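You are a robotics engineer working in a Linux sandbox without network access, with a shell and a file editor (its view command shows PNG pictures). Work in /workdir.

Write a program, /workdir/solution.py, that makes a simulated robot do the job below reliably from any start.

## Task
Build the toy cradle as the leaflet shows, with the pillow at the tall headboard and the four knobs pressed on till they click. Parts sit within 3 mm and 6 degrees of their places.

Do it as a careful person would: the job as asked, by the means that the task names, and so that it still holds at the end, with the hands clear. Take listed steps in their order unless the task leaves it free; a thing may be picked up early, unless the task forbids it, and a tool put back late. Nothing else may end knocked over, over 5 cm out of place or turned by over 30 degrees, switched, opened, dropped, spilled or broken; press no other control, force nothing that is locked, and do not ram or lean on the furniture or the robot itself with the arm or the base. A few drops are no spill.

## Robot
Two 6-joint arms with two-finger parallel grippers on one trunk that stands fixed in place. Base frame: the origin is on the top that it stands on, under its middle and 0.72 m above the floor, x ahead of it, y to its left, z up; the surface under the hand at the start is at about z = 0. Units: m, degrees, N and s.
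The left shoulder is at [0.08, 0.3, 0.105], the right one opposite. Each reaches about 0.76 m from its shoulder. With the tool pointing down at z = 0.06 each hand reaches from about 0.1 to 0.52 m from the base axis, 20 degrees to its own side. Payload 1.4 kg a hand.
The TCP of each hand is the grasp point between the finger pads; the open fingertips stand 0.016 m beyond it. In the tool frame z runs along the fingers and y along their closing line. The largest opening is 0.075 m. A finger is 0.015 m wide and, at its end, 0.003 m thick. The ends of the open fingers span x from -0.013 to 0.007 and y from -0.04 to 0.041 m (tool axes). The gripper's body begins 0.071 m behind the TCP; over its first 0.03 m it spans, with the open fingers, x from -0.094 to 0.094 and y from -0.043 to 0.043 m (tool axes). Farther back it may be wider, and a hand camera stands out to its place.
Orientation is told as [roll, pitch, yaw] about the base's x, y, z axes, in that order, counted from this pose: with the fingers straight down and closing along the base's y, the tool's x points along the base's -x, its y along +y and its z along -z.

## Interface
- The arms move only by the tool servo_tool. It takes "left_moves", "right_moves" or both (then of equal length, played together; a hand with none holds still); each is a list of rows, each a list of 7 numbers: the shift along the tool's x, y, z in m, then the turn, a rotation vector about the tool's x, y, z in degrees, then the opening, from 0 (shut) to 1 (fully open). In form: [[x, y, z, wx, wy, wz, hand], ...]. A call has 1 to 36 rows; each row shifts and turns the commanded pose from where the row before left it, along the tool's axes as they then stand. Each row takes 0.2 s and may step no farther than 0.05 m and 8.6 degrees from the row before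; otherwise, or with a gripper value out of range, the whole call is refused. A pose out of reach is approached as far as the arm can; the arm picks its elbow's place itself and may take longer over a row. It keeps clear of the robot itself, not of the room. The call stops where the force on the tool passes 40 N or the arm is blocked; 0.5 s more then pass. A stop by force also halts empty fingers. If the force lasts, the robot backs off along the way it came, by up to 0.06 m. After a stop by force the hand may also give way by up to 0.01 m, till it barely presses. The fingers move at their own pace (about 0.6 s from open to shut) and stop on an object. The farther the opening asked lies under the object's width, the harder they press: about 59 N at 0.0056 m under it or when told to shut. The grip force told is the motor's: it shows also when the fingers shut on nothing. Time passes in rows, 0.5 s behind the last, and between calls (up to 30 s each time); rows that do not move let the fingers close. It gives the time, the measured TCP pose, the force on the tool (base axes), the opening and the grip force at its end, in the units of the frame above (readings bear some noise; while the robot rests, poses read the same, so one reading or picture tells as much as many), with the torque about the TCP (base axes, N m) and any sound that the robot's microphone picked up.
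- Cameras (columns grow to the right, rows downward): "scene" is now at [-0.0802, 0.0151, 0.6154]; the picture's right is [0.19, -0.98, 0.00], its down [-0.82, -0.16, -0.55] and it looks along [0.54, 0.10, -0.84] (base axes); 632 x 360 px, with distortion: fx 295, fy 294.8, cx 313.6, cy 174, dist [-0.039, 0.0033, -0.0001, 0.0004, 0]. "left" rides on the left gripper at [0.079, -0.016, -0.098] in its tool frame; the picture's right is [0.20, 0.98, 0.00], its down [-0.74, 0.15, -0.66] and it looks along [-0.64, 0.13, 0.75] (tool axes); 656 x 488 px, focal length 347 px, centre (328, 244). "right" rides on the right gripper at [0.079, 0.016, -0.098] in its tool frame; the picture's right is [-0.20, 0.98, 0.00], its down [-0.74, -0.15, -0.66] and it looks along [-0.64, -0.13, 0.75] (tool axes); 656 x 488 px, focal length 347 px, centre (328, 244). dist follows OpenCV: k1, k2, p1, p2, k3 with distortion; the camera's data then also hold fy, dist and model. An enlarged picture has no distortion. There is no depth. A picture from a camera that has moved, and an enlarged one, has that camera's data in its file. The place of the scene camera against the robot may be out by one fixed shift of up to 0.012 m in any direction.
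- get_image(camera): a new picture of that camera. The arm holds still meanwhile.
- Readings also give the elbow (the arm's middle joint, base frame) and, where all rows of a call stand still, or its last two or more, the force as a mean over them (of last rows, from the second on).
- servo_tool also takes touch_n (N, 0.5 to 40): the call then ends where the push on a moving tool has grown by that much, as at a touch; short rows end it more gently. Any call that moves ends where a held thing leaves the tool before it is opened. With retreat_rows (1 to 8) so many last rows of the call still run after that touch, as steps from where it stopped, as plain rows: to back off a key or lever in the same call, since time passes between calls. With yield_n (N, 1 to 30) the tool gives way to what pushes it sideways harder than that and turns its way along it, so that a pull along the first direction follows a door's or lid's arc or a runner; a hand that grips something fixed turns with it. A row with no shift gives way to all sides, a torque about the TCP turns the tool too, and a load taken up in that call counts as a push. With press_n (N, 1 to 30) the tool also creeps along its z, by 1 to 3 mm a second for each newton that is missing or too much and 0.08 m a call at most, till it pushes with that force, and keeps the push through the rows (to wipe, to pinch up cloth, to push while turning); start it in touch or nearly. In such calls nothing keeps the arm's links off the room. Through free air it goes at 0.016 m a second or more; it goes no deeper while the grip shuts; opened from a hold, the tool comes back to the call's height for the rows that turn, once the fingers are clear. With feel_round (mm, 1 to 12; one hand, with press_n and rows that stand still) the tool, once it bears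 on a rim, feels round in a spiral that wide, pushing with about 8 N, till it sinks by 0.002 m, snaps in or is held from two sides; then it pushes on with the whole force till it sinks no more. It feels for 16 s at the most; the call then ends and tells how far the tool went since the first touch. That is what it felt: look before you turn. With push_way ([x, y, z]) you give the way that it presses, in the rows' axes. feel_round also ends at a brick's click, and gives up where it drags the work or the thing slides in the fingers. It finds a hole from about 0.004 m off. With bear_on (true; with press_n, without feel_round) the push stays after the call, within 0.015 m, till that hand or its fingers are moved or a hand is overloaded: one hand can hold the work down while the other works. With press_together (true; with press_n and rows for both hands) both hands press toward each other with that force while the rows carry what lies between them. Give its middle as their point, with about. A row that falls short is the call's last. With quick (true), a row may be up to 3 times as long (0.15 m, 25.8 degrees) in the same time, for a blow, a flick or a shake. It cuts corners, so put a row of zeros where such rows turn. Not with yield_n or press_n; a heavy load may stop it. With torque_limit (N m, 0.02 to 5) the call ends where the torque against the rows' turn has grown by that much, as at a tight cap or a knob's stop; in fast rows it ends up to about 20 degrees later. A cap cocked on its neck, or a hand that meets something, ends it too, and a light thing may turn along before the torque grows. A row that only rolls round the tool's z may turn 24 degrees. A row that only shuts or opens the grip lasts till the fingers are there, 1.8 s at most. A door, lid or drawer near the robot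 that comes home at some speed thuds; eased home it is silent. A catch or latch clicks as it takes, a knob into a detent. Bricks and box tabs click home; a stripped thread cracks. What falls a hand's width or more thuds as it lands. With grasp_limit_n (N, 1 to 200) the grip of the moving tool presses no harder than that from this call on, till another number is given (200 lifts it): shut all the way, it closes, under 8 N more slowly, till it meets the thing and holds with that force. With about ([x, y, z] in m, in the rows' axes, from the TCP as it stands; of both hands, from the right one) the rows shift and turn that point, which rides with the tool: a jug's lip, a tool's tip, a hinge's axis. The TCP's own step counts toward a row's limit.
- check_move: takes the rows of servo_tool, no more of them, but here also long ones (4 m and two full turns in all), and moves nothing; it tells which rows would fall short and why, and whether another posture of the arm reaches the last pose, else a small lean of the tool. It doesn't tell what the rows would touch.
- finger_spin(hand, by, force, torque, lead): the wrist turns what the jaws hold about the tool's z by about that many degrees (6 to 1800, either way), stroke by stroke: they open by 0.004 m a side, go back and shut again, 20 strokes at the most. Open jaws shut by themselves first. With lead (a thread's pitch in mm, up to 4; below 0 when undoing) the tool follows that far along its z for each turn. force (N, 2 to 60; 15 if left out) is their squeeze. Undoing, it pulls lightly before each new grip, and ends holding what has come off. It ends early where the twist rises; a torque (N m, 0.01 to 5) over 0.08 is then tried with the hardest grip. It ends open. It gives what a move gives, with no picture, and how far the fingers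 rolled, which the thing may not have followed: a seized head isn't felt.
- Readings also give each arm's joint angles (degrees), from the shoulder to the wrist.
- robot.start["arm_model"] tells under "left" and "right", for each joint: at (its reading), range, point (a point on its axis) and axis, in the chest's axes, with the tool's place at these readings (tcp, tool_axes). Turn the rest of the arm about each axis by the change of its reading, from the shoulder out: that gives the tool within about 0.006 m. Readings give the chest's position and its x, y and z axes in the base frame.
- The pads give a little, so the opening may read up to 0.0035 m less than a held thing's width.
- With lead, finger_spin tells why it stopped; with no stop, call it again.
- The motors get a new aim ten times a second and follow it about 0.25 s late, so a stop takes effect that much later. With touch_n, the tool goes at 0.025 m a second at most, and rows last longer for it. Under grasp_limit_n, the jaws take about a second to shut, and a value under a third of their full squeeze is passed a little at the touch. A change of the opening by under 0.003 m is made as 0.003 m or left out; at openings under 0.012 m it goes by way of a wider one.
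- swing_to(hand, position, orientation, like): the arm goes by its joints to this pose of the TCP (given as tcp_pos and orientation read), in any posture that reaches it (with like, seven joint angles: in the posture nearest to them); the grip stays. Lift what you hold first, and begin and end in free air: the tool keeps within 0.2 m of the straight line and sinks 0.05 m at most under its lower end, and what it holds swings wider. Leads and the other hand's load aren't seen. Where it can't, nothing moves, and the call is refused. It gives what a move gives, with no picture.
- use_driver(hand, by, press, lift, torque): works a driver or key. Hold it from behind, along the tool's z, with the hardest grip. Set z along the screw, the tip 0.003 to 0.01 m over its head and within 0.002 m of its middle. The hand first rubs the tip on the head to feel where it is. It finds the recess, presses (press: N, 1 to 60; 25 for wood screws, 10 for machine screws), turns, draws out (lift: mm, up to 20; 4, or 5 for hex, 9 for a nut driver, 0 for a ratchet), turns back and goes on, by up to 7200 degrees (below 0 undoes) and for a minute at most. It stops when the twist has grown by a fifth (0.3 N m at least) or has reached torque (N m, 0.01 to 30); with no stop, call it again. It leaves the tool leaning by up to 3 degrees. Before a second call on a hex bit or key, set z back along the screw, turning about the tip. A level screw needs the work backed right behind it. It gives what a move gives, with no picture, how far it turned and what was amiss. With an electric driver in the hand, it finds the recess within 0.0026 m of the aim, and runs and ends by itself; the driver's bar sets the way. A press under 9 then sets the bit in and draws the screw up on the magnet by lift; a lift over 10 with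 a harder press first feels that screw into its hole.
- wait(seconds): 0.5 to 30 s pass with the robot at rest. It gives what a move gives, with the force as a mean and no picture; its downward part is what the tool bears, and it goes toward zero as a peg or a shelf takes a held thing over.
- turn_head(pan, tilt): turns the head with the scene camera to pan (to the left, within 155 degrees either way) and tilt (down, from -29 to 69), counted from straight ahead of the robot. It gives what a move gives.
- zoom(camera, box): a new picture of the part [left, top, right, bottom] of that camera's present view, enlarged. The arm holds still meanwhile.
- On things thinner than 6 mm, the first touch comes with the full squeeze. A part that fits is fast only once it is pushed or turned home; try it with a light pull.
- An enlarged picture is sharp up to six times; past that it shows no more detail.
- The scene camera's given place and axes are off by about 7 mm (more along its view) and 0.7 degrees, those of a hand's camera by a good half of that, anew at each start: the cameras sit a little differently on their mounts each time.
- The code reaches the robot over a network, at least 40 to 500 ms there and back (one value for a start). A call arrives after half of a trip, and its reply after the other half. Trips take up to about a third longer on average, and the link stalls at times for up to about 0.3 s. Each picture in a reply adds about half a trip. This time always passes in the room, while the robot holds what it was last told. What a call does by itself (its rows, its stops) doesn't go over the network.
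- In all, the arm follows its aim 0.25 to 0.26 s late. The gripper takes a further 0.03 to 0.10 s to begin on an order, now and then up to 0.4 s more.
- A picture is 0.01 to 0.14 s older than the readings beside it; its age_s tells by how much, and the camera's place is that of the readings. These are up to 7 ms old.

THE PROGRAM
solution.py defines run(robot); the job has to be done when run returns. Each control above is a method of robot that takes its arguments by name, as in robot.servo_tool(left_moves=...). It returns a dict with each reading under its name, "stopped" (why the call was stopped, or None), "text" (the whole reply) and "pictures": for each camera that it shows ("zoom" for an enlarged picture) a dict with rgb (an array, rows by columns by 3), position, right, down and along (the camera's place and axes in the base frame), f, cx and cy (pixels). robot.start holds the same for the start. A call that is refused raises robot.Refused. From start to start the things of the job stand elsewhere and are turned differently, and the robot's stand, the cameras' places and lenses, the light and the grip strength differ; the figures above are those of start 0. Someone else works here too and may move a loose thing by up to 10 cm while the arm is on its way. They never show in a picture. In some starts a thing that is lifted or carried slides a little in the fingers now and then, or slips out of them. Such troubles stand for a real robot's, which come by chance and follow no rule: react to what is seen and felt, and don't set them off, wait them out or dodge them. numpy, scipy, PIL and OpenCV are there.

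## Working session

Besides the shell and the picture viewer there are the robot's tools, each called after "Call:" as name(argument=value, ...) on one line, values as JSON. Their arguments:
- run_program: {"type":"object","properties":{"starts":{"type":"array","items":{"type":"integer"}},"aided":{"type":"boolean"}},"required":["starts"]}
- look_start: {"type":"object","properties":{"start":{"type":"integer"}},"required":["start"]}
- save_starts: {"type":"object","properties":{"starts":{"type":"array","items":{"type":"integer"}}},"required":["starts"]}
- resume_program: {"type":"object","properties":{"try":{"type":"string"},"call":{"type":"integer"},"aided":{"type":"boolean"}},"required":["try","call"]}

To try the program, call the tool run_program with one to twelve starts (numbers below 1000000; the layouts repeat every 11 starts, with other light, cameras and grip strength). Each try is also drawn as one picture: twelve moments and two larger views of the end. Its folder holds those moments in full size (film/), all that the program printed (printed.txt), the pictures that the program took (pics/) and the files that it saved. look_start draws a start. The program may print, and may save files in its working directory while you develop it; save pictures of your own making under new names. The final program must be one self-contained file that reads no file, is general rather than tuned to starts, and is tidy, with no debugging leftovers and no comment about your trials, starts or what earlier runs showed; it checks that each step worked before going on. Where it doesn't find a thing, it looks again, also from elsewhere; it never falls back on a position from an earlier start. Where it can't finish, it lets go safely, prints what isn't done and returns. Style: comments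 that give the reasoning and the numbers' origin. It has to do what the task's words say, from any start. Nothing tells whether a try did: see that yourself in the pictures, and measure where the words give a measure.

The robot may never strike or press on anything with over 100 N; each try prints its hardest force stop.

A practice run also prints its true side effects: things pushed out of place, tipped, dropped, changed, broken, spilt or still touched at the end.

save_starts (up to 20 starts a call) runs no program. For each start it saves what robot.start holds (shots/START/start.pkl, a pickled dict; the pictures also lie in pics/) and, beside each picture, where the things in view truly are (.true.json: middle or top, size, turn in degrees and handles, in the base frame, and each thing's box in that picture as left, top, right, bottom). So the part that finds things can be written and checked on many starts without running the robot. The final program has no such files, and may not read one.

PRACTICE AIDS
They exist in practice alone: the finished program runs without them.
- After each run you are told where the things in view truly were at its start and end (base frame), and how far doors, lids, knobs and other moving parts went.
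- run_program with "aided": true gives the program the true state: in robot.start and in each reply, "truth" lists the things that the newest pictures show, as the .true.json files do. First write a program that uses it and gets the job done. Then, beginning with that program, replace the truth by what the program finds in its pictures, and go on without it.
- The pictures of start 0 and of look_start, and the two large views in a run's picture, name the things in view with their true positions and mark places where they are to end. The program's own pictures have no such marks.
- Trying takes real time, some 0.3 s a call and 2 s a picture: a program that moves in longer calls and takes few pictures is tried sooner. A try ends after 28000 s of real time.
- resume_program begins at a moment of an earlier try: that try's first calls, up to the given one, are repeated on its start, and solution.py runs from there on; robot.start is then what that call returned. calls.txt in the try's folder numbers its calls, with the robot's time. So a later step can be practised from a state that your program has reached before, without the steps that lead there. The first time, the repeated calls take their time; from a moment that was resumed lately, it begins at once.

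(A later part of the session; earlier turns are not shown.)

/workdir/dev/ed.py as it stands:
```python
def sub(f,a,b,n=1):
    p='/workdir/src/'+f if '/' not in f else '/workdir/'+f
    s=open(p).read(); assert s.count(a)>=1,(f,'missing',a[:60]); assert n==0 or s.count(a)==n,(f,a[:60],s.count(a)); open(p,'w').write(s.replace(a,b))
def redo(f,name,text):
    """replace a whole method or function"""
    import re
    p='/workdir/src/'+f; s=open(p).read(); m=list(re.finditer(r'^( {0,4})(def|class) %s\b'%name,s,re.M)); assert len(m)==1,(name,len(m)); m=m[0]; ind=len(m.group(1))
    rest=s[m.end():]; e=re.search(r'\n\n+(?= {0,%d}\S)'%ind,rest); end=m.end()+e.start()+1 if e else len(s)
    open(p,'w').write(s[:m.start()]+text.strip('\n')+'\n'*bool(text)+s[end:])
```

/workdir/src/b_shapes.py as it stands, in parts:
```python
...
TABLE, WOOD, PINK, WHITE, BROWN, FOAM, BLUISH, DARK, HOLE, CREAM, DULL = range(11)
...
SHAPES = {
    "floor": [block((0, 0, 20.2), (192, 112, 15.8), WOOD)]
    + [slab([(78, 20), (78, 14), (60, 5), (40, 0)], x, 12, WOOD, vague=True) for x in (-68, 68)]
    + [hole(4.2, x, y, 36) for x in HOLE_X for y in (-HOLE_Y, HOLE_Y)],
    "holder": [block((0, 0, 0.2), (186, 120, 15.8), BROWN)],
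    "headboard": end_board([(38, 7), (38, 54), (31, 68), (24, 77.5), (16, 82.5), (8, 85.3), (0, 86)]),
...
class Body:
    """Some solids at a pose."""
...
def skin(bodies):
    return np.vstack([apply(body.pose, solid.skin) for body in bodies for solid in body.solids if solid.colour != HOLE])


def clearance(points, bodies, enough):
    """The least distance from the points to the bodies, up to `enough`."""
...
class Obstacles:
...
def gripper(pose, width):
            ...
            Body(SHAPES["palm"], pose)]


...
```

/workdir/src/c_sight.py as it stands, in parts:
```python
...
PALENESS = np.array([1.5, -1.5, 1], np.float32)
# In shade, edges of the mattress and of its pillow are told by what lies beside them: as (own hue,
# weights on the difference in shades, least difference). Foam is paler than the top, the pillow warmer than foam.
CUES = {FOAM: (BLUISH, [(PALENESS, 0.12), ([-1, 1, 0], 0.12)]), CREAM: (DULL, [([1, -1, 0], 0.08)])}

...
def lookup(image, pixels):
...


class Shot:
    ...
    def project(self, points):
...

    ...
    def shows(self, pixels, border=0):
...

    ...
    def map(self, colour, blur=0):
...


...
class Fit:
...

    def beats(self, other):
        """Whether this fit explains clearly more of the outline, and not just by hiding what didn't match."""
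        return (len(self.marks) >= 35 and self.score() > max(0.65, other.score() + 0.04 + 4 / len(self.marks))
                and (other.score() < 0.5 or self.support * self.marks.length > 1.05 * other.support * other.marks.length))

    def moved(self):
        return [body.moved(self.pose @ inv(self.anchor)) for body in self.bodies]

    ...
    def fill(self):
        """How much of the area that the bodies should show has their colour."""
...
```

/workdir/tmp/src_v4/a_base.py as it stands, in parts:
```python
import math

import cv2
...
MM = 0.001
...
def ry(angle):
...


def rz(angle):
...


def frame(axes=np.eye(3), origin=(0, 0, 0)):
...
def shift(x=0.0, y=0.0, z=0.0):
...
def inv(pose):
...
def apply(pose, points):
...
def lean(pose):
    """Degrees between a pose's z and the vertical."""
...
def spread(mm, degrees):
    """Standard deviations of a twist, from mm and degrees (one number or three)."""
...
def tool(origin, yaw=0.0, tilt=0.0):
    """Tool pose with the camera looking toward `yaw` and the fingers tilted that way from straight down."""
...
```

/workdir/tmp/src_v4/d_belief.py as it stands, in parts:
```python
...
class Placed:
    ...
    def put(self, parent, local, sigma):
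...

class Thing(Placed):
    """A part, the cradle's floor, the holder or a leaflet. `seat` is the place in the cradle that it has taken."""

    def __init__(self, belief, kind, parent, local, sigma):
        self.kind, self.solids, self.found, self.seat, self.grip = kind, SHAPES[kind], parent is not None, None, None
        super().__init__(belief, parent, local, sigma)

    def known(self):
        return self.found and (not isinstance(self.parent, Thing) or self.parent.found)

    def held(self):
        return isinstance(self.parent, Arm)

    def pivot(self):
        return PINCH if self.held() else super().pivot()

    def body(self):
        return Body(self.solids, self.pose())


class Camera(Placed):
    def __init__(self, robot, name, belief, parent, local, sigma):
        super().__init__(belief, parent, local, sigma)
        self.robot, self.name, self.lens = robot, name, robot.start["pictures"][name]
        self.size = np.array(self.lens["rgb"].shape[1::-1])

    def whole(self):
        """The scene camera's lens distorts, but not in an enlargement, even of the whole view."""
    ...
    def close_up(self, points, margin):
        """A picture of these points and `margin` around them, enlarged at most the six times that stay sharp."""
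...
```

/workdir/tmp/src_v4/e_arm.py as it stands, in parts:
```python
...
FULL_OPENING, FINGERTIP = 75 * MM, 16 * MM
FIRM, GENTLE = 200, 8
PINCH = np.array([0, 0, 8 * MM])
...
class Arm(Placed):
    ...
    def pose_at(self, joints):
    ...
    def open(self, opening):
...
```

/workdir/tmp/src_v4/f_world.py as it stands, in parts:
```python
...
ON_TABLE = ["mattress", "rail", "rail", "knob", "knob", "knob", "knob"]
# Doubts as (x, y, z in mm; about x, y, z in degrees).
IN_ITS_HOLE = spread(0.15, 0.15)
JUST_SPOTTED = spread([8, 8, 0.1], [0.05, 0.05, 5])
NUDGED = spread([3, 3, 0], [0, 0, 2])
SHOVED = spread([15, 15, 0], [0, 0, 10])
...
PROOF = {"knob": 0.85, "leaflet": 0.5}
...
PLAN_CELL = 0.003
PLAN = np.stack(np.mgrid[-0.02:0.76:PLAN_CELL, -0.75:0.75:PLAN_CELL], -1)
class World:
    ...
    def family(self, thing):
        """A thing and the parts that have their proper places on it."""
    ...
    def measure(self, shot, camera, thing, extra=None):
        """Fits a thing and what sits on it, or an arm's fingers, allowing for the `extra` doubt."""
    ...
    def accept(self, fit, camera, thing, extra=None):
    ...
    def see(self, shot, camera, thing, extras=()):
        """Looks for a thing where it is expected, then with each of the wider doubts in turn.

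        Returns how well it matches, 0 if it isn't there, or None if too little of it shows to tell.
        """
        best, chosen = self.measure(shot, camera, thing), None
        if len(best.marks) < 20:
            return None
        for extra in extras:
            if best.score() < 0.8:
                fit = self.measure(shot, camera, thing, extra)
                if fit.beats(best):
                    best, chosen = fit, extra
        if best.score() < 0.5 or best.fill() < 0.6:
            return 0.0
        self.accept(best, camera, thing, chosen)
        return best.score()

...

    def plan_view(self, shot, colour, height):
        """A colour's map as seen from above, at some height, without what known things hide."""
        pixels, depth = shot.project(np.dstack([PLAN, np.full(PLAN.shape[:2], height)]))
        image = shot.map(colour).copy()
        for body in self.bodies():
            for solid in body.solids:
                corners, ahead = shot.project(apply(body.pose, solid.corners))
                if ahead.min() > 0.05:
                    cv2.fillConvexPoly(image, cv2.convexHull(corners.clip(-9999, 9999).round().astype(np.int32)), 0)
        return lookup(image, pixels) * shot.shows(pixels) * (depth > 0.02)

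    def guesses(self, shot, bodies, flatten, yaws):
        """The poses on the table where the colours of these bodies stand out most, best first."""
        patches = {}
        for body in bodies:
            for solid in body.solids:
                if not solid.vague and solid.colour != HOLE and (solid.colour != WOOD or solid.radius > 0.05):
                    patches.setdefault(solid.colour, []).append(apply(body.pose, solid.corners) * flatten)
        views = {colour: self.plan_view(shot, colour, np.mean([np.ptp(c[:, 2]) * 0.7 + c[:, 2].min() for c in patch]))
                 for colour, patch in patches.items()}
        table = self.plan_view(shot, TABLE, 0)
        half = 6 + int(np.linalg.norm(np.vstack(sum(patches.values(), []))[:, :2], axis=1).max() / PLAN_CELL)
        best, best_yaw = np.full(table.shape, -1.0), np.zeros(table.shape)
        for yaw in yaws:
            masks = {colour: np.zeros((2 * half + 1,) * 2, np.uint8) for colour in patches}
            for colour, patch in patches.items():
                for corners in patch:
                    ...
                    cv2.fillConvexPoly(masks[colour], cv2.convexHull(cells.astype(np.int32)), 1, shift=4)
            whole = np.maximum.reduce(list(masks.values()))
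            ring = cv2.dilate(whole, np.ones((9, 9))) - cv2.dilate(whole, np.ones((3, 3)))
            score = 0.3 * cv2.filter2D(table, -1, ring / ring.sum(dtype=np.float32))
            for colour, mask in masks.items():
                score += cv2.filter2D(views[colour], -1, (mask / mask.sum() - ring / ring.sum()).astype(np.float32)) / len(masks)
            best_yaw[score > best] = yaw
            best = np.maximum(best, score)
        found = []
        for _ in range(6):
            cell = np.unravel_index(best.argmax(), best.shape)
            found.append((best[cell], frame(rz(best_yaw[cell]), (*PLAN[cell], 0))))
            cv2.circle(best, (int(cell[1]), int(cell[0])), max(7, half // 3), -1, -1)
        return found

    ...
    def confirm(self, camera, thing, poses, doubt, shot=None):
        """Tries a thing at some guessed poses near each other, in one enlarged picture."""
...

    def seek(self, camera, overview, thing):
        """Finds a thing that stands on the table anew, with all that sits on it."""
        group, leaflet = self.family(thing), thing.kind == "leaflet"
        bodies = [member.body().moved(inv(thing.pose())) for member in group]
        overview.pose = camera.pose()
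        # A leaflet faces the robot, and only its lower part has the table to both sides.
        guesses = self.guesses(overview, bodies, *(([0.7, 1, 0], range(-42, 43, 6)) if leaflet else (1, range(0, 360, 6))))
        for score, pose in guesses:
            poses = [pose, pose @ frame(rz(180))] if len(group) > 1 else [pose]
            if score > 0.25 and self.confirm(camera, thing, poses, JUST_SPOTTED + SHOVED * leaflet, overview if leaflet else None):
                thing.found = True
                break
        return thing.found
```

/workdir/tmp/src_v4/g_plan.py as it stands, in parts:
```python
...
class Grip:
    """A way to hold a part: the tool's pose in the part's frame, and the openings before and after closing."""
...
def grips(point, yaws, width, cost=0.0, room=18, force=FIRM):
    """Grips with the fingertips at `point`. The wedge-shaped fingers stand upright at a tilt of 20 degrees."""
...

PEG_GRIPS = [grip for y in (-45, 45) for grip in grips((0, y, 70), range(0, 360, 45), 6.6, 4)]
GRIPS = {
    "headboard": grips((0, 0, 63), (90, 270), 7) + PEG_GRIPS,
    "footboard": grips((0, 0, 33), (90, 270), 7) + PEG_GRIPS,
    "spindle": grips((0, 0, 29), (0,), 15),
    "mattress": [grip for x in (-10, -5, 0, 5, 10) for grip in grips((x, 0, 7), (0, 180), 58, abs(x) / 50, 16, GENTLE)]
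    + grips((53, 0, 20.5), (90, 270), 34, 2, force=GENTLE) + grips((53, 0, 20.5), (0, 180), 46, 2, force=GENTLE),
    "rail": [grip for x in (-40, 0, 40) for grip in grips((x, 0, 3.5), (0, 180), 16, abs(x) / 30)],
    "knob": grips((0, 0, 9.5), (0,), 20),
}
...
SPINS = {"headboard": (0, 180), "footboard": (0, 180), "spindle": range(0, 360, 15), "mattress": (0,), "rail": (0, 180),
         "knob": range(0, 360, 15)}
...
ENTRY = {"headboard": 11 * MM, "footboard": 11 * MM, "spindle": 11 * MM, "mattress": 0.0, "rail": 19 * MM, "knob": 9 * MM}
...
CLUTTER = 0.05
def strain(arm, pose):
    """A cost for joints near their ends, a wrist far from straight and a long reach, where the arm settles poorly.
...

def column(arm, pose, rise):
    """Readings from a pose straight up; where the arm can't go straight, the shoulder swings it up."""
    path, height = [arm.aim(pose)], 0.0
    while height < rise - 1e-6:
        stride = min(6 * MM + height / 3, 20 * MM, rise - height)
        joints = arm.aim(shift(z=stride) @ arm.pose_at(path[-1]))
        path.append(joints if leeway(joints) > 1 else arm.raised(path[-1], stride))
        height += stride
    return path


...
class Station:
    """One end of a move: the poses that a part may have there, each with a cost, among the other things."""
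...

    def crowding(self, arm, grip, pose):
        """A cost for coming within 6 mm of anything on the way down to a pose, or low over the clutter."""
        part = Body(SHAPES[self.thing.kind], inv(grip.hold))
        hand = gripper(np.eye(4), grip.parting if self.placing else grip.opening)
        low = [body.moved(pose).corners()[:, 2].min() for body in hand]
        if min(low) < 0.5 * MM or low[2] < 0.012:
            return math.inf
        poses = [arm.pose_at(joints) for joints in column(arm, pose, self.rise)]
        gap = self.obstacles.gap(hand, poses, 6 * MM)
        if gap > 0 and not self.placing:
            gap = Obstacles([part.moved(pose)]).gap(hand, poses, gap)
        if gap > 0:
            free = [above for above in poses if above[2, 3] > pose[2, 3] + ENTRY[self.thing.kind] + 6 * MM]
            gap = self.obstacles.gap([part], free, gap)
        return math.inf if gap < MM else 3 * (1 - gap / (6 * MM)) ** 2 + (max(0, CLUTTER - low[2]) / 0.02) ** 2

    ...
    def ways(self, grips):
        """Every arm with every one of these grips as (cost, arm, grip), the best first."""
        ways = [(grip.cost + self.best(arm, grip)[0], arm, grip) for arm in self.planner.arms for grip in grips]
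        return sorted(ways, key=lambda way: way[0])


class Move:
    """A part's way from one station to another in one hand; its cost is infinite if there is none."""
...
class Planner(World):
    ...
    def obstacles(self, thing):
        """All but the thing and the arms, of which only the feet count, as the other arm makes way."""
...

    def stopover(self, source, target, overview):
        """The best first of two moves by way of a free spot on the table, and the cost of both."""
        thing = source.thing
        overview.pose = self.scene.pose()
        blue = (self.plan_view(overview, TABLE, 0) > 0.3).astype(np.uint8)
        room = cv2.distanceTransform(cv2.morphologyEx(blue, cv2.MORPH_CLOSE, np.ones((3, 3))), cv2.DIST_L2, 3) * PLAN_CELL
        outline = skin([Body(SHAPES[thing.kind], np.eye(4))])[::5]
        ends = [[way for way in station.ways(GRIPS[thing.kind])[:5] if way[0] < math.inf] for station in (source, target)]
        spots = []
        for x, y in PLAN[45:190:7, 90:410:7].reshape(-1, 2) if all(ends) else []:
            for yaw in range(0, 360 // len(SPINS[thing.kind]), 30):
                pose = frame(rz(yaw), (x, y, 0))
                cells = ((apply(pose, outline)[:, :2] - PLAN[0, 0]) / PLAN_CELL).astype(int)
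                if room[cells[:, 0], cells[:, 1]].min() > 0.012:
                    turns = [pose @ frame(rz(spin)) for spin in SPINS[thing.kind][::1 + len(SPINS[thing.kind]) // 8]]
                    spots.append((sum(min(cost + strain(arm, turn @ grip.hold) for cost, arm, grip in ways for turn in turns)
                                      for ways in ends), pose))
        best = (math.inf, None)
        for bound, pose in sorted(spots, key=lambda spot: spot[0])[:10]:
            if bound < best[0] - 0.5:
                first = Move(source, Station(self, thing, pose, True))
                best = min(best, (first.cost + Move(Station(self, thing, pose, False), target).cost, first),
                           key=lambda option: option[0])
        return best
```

View /workdir/tmp/m.png

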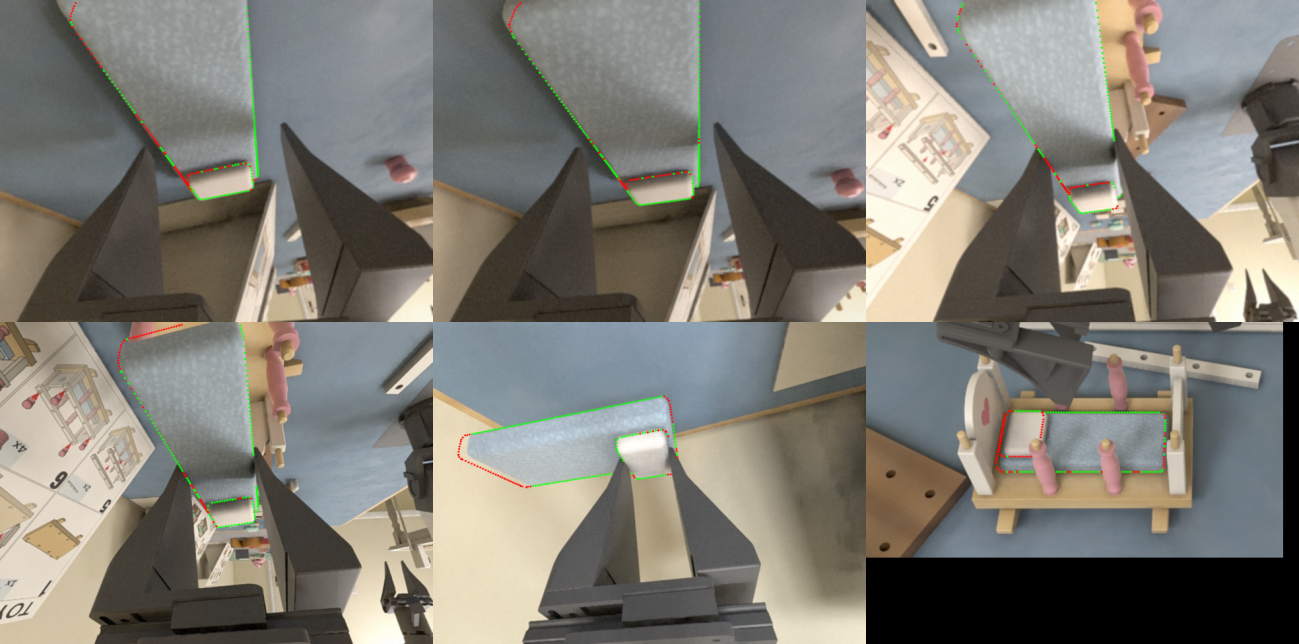

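```bash
cd /workdir; cat dev/ed.py; python3 - <<'E'
exec(open('/workdir/dev/ed.py').read())
# ---- sight
sub('src/c_sight.py','''# In shade, edges of the mattress and of its pillow are told by what lies beside them: as (own hue,
# weights on the difference in shades, least difference). Foam is paler than the top, the pillow warmer than foam.
''','''# In shade, the mattress and its pillow are also told by what lies beside them: foam is paler than the
# top and bluer than all else, the pillow warmer than foam. Cues are (weights on the shades, least difference).
''')
redo('src/c_sight.py','beats','''    def beats(self, other):
        """Whether this fit needs a far less unlikely move, or explains more of the outline without hiding the rest."""
        if other.surprise > max(4, self.surprise + 1) and self.support > max(0.8, other.support - 0.03):
            return True
        return (len(self.marks) >= 35 and self.score() > max(0.65, other.score() + 0.04 + 4 / len(self.marks))
                and (other.score() < 0.5 or self.support * self.marks.length > 1.05 * other.support * other.marks.length))
''')
# ---- belief
redo('src/d_belief.py','Thing','''class Thing(Placed):
    """A part, the cradle's floor, the holder or a leaflet.

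    `seat` is the place in the cradle that it has taken. Once it has been lost it counts as `strayed`,
    and `haunts` are the (parent, pose) pairs that it may have dropped back into.
    """

    def __init__(self, belief, kind, parent, local, sigma):
        self.kind, self.solids, self.found, self.seat, self.grip = kind, SHAPES[kind], parent is not None, None, None
        self.strayed, self.haunts = False, [(parent, local)] if parent else []
        super().__init__(belief, parent, local, sigma)

    def known(self):
        return self.found and (not isinstance(self.parent, Thing) or self.parent.found)

    def held(self):
        return isinstance(self.parent, Arm)

    def lies(self):
        return lean(self.pose()) > 45

    def pivot(self):
        return PINCH if self.held() else super().pivot()

    def body(self):
        return Body(self.solids, self.pose())
''')
# ---- world
sub('src/f_world.py','''# Doubts as (x, y, z in mm; about x, y, z in degrees).
IN_ITS_HOLE = spread(0.15, 0.15)
JUST_SPOTTED = spread([8, 8, 0.1], [0.05, 0.05, 5])
''','''# How a part lies once it has fallen over, with its middle above the origin; the knob's head is its thicker end.
LYING = {kind: frame(ry(tilt), (-middle * MM, 0, height * MM)) for kind, tilt, middle, height in (
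    ("headboard", 90, 40, 7), ("footboard", 90, 32, 7), ("spindle", 90, 33, 7.55), ("knob", 83.4, 12, 8.4))}
# Doubts as (x, y, z in mm; about x, y, z in degrees).
IN_ITS_HOLE = spread(0.15, 0.15)
LET_GO = spread([0.6, 0.6, 2.5], [1.5, 1.5, 0.5])
ASKEW = spread([5, 5, 6], [8, 8, 5])
JUST_SPOTTED = spread([8, 8, 0.1], [0.05, 0.05, 5])
TUMBLED = spread([8, 8, 0.1], [0.05, 0.05, 15])
''')
sub('src/f_world.py','            if best.score() < 0.8:\n','            if best.score() < 0.8 or best.surprise > 4:\n')
redo('src/f_world.py','plan_view','''    def plan_view(self, shot, colour, height, but=()):
        """A colour's map as seen from above, at some height, without what known things hide."""
        pixels, depth = shot.project(np.dstack([PLAN, np.full(PLAN.shape[:2], height)]))
        image = shot.map(colour).copy()
        for body in self.bodies(but):
            for solid in body.solids:
                corners, ahead = shot.project(apply(body.pose, solid.corners))
                if ahead.min() > 0.05:
                    cv2.fillConvexPoly(image, cv2.convexHull(corners.clip(-9999, 9999).round().astype(np.int32)), 0)
        return lookup(image, pixels) * shot.shows(pixels) * (depth > 0.02)
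''')
sub('src/f_world.py','''    def guesses(self, shot, bodies, flatten, yaws):
        """The poses on the table where the colours of these bodies stand out most, best first."""''',
'''    def guesses(self, shot, bodies, tops=(), flatten=1, yaws=range(0, 360, 6)):
        """The level moves that take these bodies to where their colours stand out most, on the table or other tops."""''')
sub('src/f_world.py','c[:, 2].min() for c in patch]))','c[:, 2].min() for c in patch]), tops)')
redo('src/f_world.py','confirm','''    def confirm(self, camera, thing, parent, poses, doubts, shot=None):
        """Tries a thing at some guessed poses near each other, in one enlarged picture; later doubts must do better."""
        trials = []
        for (rank, doubt), pose in itertools.product(enumerate(doubts), poses):
            thing.put(parent, pose, doubt)
            shot = shot or self.close_up(camera, thing)
            fit = self.measure(shot, camera, thing)
            trials.append((min(fit.support, fit.fill()) * (len(fit.marks) >= 20) - 0.08 * rank, fit, pose, doubt))
        score, fit, pose, doubt = max(trials, key=lambda trial: trial[0])
        # It can't lie within a known thing, nor be a known one of its kind seen again.
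        thing.found = score >= PROOF.get(thing.kind, 0.65) and not any(
            clearance(skin(fit.moved()), [other.body()], 0) < (-3 if other.kind == thing.kind else -8) * MM
            for other in self.things if other is not parent)
        thing.put(parent if thing.found else None, pose, doubt)
        if thing.found:
            self.accept(fit, camera, thing)
        return thing.found
''')
redo('src/f_world.py','seek','''    def seek(self, camera, overview, thing):
        """Finds a thing that stands on the table anew, with all that sits on it."""
        overview.pose = camera.pose()
        if thing.strayed:
            return self.seek_stray(camera, overview, thing)
        bodies = [member.body().moved(inv(thing.pose())) for member in self.family(thing)]
        if thing.kind == "leaflet":
            # A leaflet faces the robot, and only its lower part has the table to both sides.
            return any(self.confirm(camera, thing, None, [pose], [JUST_SPOTTED + SHOVED], overview)
                       for pose in self.guesses(overview, bodies, (), [0.7, 1, 0], range(-42, 43, 6)).values())
        # From afar the two ends of a thing look much alike.
        turns = (0, 180) if len(bodies) > 1 or thing.kind == "mattress" else (0,)
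        return any(self.confirm(camera, thing, None, [pose @ frame(rz(turn)) for turn in turns], [JUST_SPOTTED])
                   for pose in self.guesses(overview, bodies).values())

    def seek_stray(self, camera, overview, thing):
        """A lost part may be back where it was, or lie upright or on its side on the table or on a flat thing."""
        if any(self.confirm(camera, thing, parent, [local], [LET_GO, ASKEW])
               for parent, local in thing.haunts if parent is None or parent.found):
            return True
        rests = [LYING[thing.kind]] * (thing.kind in LYING) if thing.kind in LYING else []
        rests += [np.eye(4)] * (thing.kind in ON_TABLE)
        tops, guesses = [top for top in self.things if top.kind in ("holder", "floor", "mattress")], {}
        for top in [None] + tops:
            lift = shift(z=apply(top.pose(), top.solids[0].corners)[:, 2].max() if top else 0)
            for score, pose in self.guesses(overview, [Body(thing.solids, lift @ rests[0])], tops * bool(top)).items():
                if not top or top.solids[0].gap((inv(top.pose()) @ pose @ lift)[None, :3, 3]) < 5 * MM:
                    guesses[score + 0.3 * bool(top)] = pose @ lift
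        turns = [frame(rz(turn)) for turn in range(0, 360, 45 if thing.kind == "knob" else 180)]
        return any(self.confirm(camera, thing, None, [guesses[score] @ turn @ rest for rest in rests for turn in turns],
                                [TUMBLED, TUMBLED + ASKEW]) for score in sorted(guesses)[:-7:-1])
''')
sub('src/f_world.py','rests = [LYING[thing.kind]] * (thing.kind in LYING) if thing.kind in LYING else []\n        rests += [np.eye(4)] * (thing.kind in ON_TABLE)',
 'rests = ([LYING[thing.kind]] if thing.kind in LYING else []) + ([np.eye(4)] if thing.kind in ON_TABLE else [])')
sub('src/f_world.py','''        found = []
        for _ in range(6):
            cell = np.unravel_index(best.argmax(), best.shape)
            found.append((best[cell], frame(rz(best_yaw[cell]), (*PLAN[cell], 0))))
''','''        found = {}
        while len(found) < 6 and best.max() > 0.25:
            cell = np.unravel_index(best.argmax(), best.shape)
            found[best[cell]] = frame(rz(best_yaw[cell]), (*PLAN[cell], 0))
''')
sub('src/f_world.py','stand out most, on the table or other tops."""','stand out most, by their scores."""')
sub('src/a_base.py','import math\n','import contextlib\nimport itertools\nimport math\n')
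# ---- planning
sub('src/g_plan.py','''PEG_GRIPS = [grip for y in (-45, 45) for grip in grips((0, y, 70), range(0, 360, 45), 6.6, 4)]
''','''def steep_grips(point, yaws, width, room=18):
    """Grips for a part on its side, 3 mm past its axis.

    The hand clears the table at tilts from -35 to 40 degrees, so those near 55 and -50 here can also stand it up.
    """
    return [Grip(tool(np.array(point) * MM, yaw, tilt) @ shift(z=3 * MM - FINGERTIP), width * MM, 5, (width + room) * MM, FIRM)
            for yaw in yaws for tilt in (-80, -70, -60, -50, 55, 60, 70, 90, 110)]


PEG_GRIPS = [grip for y in (-45, 45) for grip in grips((0, y, 70), range(0, 360, 45), 6.6, 4)
             + steep_grips((0, y, 76), (0, 180), 6.6, 10)]
''')
sub('src/g_plan.py','''    "spindle": grips((0, 0, 29), (0,), 15),
    "mattress": [grip for x in (-10, -5, 0, 5, 10) for grip in grips((x, 0, 7), (0, 180), 58, abs(x) / 50, 16, GENTLE)]
''','''    "spindle": grips((0, 0, 29), (0,), 15) + steep_grips((0, 0, 36), (0,), 15),
    # With the pillow far from the hand's camera, it is hard to see where the mattress ends.
    "mattress": [grip for x in (-10, -5, 0, 5, 10) for yaw, cost in ((0, 1.2), (180, 0))
                 for grip in grips((x, 0, 7), (yaw,), 58, cost + abs(x) / 50, 16, GENTLE)]
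''')
sub('src/g_plan.py','"knob": grips((0, 0, 9.5), (0,), 20),','"knob": grips((0, 0, 9.5), (0,), 20) + steep_grips((0, 0, 15), (0,), 20),')
sub('src/g_plan.py','''def column(arm, pose, rise):''','''def stooping(pose, opening):
    """A cost for a hand whose body comes low over the clutter; infinite if it meets the table."""
    low = [body.corners()[:, 2].min() for body in gripper(pose, opening)]
    return math.inf if min(low) < 0.5 * MM or low[2] < 0.012 else (max(0, CLUTTER - low[2]) / 0.02) ** 2


def column(arm, pose, rise):''')
redo('src/g_plan.py','crowding','''    def crowding(self, arm, grip, pose):
        """A cost for stooping, and for coming within 6 mm of anything on the way down to a pose."""
        part, opening = Body(SHAPES[self.thing.kind], inv(grip.hold)), grip.parting if self.placing else grip.opening
        hand, cost = gripper(np.eye(4), opening), stooping(pose, opening)
        if cost == math.inf:
            return cost
        poses = [arm.pose_at(joints) for joints in column(arm, pose, self.rise)]
        gap = self.obstacles.gap(hand, poses, 6 * MM)
        if gap > 0 and not self.placing:
            gap = Obstacles([part.moved(pose)]).gap(hand, poses, gap)
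        if gap > 0:
            free = [above for above in poses if above[2, 3] > pose[2, 3] + ENTRY[self.thing.kind] + 6 * MM]
            gap = self.obstacles.gap([part], free, gap)
        return math.inf if gap < MM else cost + 3 * (1 - gap / (6 * MM)) ** 2
''')
sub('src/g_plan.py','''        """Every arm with every one of these grips as (cost, arm, grip), the best first."""
        ways = [(grip.cost + self.best(arm, grip)[0], arm, grip) for arm in self.planner.arms for grip in grips]
        return sorted(ways, key=lambda way: way[0])''','''        """Every arm with every one of these grips that can be used here, as (cost, arm, grip), the best first."""
        ways = [(grip.cost + self.best(arm, grip)[0], arm, grip) for arm in self.planner.arms for grip in grips]
        return sorted((way for way in ways if way[0] < math.inf), key=lambda way: way[0])''')
redo('src/g_plan.py','stopover','''    def free_spots(self, kind, rest, overview):
        """The level moves that leave a part at rest with 12 mm of bare table around it."""
        overview.pose = self.scene.pose()
        blue = (self.plan_view(overview, TABLE, 0) > 0.3).astype(np.uint8)
        room = cv2.distanceTransform(cv2.morphologyEx(blue, cv2.MORPH_CLOSE, np.ones((3, 3))), cv2.DIST_L2, 3) * PLAN_CELL
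        outline = skin([Body(SHAPES[kind], rest)])[::5]
        for (x, y), yaw in itertools.product(PLAN[45:190:7, 90:410:7].reshape(-1, 2), range(0, 360, 30)):
            spot = frame(rz(yaw), (x, y, 0))
            cells = ((apply(spot, outline)[:, :2] - PLAN[0, 0]) / PLAN_CELL).astype(int)
            if room[cells[:, 0], cells[:, 1]].min() > 0.012:
                yield spot

    def stopover(self, thing, ways, targets, overview):
        """The best (cost, arm, grip, pose) for putting a part on the table in one of these ways.

        If there are targets, the cost of taking it on to one of them counts too.
        """
        kind, spots = thing.kind, []
        onward = sorted((way for target in targets for way in target.ways(GRIPS[kind])), key=lambda way: way[0])
        # A board or spindle may stand on its pegs, but will easily topple.
        rests = [(0, np.eye(4)) if kind in ON_TABLE else (12, shift(z=ENTRY[kind]))] + ([(0, LYING[kind])] if kind in LYING else [])
        for risk, rest in rests:
            turns = [rest @ frame(rz(spin)) for spin in (0, 180) if spin in SPINS[kind]]
            legs = [[(cost + stooping(turn @ grip.hold, grip.opening), arm, turn @ grip.hold)
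                     for cost, arm, grip in leg for turn in turns] for leg in ([ways, onward] if targets else [ways])]
            legs = [sorted((way for way in leg if way[0] < math.inf), key=lambda way: way[0])[:10] for leg in legs]
            spots += [(risk + sum(min(cost + strain(arm, spot @ hold) for cost, arm, hold in leg) for leg in legs), risk, spot @ rest)
                      for spot in (self.free_spots(kind, rest, overview) if all(legs) else [])]
        best = (math.inf, None, None, None)
        for bound, risk, pose in sorted(spots, key=lambda spot: spot[0])[:60:3]:
            if bound < best[0] - 0.5:
                landing, leaving = Station(self, thing, pose, True), Station(self, thing, pose, False)
                more = risk + min((Move(leaving, target).cost for target in targets), default=0)
                for cost, arm, grip in ways:
                    if more + cost + landing.bound(arm, grip) < best[0]:
                        best = min(best, (more + cost + landing.best(arm, grip)[0], arm, grip, pose), key=lambda way: way[0])
        return best
''')
E
grep -n "LET_GO\|ASKEW" src/h_job.py | head
```

```text
def sub(f,a,b,n=1):
    p='/workdir/src/'+f if '/' not in f else '/workdir/'+f
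    s=open(p).read(); assert s.count(a)>=1,(f,'missing',a[:60]); assert n==0 or s.count(a)==n,(f,a[:60],s.count(a)); open(p,'w').write(s.replace(a,b))
def redo(f,name,text):
    """replace a whole method or function"""
    import re
    p='/workdir/src/'+f; s=open(p).read(); m=list(re.finditer(r'^( {0,4})(def|class) %s\b'%name,s,re.M)); assert len(m)==1,(name,len(m)); m=m[0]; ind=len(m.group(1))
    rest=s[m.end():]; e=re.search(r'\n\n+(?= {0,%d}\S)'%ind,rest); end=m.end()+e.start()+1 if e else len(s)
    open(p,'w').write(s[:m.start()]+text.strip('\n')+'\n'*bool(text)+s[end:])
16:LET_GO = spread([0.6, 0.6, 2.5], [1.5, 1.5, 0.5])
18:ASKEW = spread([5, 5, 6], [8, 8, 5])
285:            self.release(arm, thing, floor, seat.pose @ frame(turn[:3, :3]), LET_GO)
366:        pair = [floor, (thing, () if mattress else (ASKEW,))]
370:            seen = self.look([self.scene], pair)[1] or self.look([self.scene], [floor, (thing, (ASKEW, 2 * ASKEW))])[1] or seenTraceback (most recent call last):
  File "<stdin>", line 8, in <module>
  File "<string>", line 7, in redo
FileNotFoundError: [Errno 2] No such file or directory: '/workdir/src/src/c_sight.py'
```

```bash
cd /workdir; sed -i "s|p='/workdir/src/'+f; s=open|p='/workdir/src/'+f.split('/')[-1]; s=open|" dev/ed.py; ls -t /tmp/bash_jobs.$UID/ | head -3; d=$(ls -td /tmp/bash_jobs.$UID/*/ | sed -n 2p); ls -la $d
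```

```text
eaee17e16951
total 148
drwxr-xr-x  9 agent agent  4096 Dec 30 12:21 .
drwxr-xr-x 22 root  root   4096 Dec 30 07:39 ..
-rw-r--r--  1 agent agent   442 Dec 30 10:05 build.py
drwxr-xr-x  3 agent agent  4096 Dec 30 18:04 dev
-rwxr-xr-x  1 agent agent   171 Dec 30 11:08 lg
-rw-r--r--  1 agent agent   777 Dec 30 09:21 mont.py
drwxr-xr-x  2 agent agent  4096 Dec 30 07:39 pics
drwxr-xr-x 50 agent agent  4096 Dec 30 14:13 runs
drwxr-xr-x 13 agent agent  4096 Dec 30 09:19 shots
-rwxr-xr-x  1 agent agent   932 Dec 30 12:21 sm
-rw-r--r--  1 agent agent 92083 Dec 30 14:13 solution.py
drwxr-xr-x  2 agent agent  4096 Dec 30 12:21 src
drwxr-xr-x  3 agent agent  4096 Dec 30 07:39 start0
drwxr-xr-x  6 agent agent  4096 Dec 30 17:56 tmp
```

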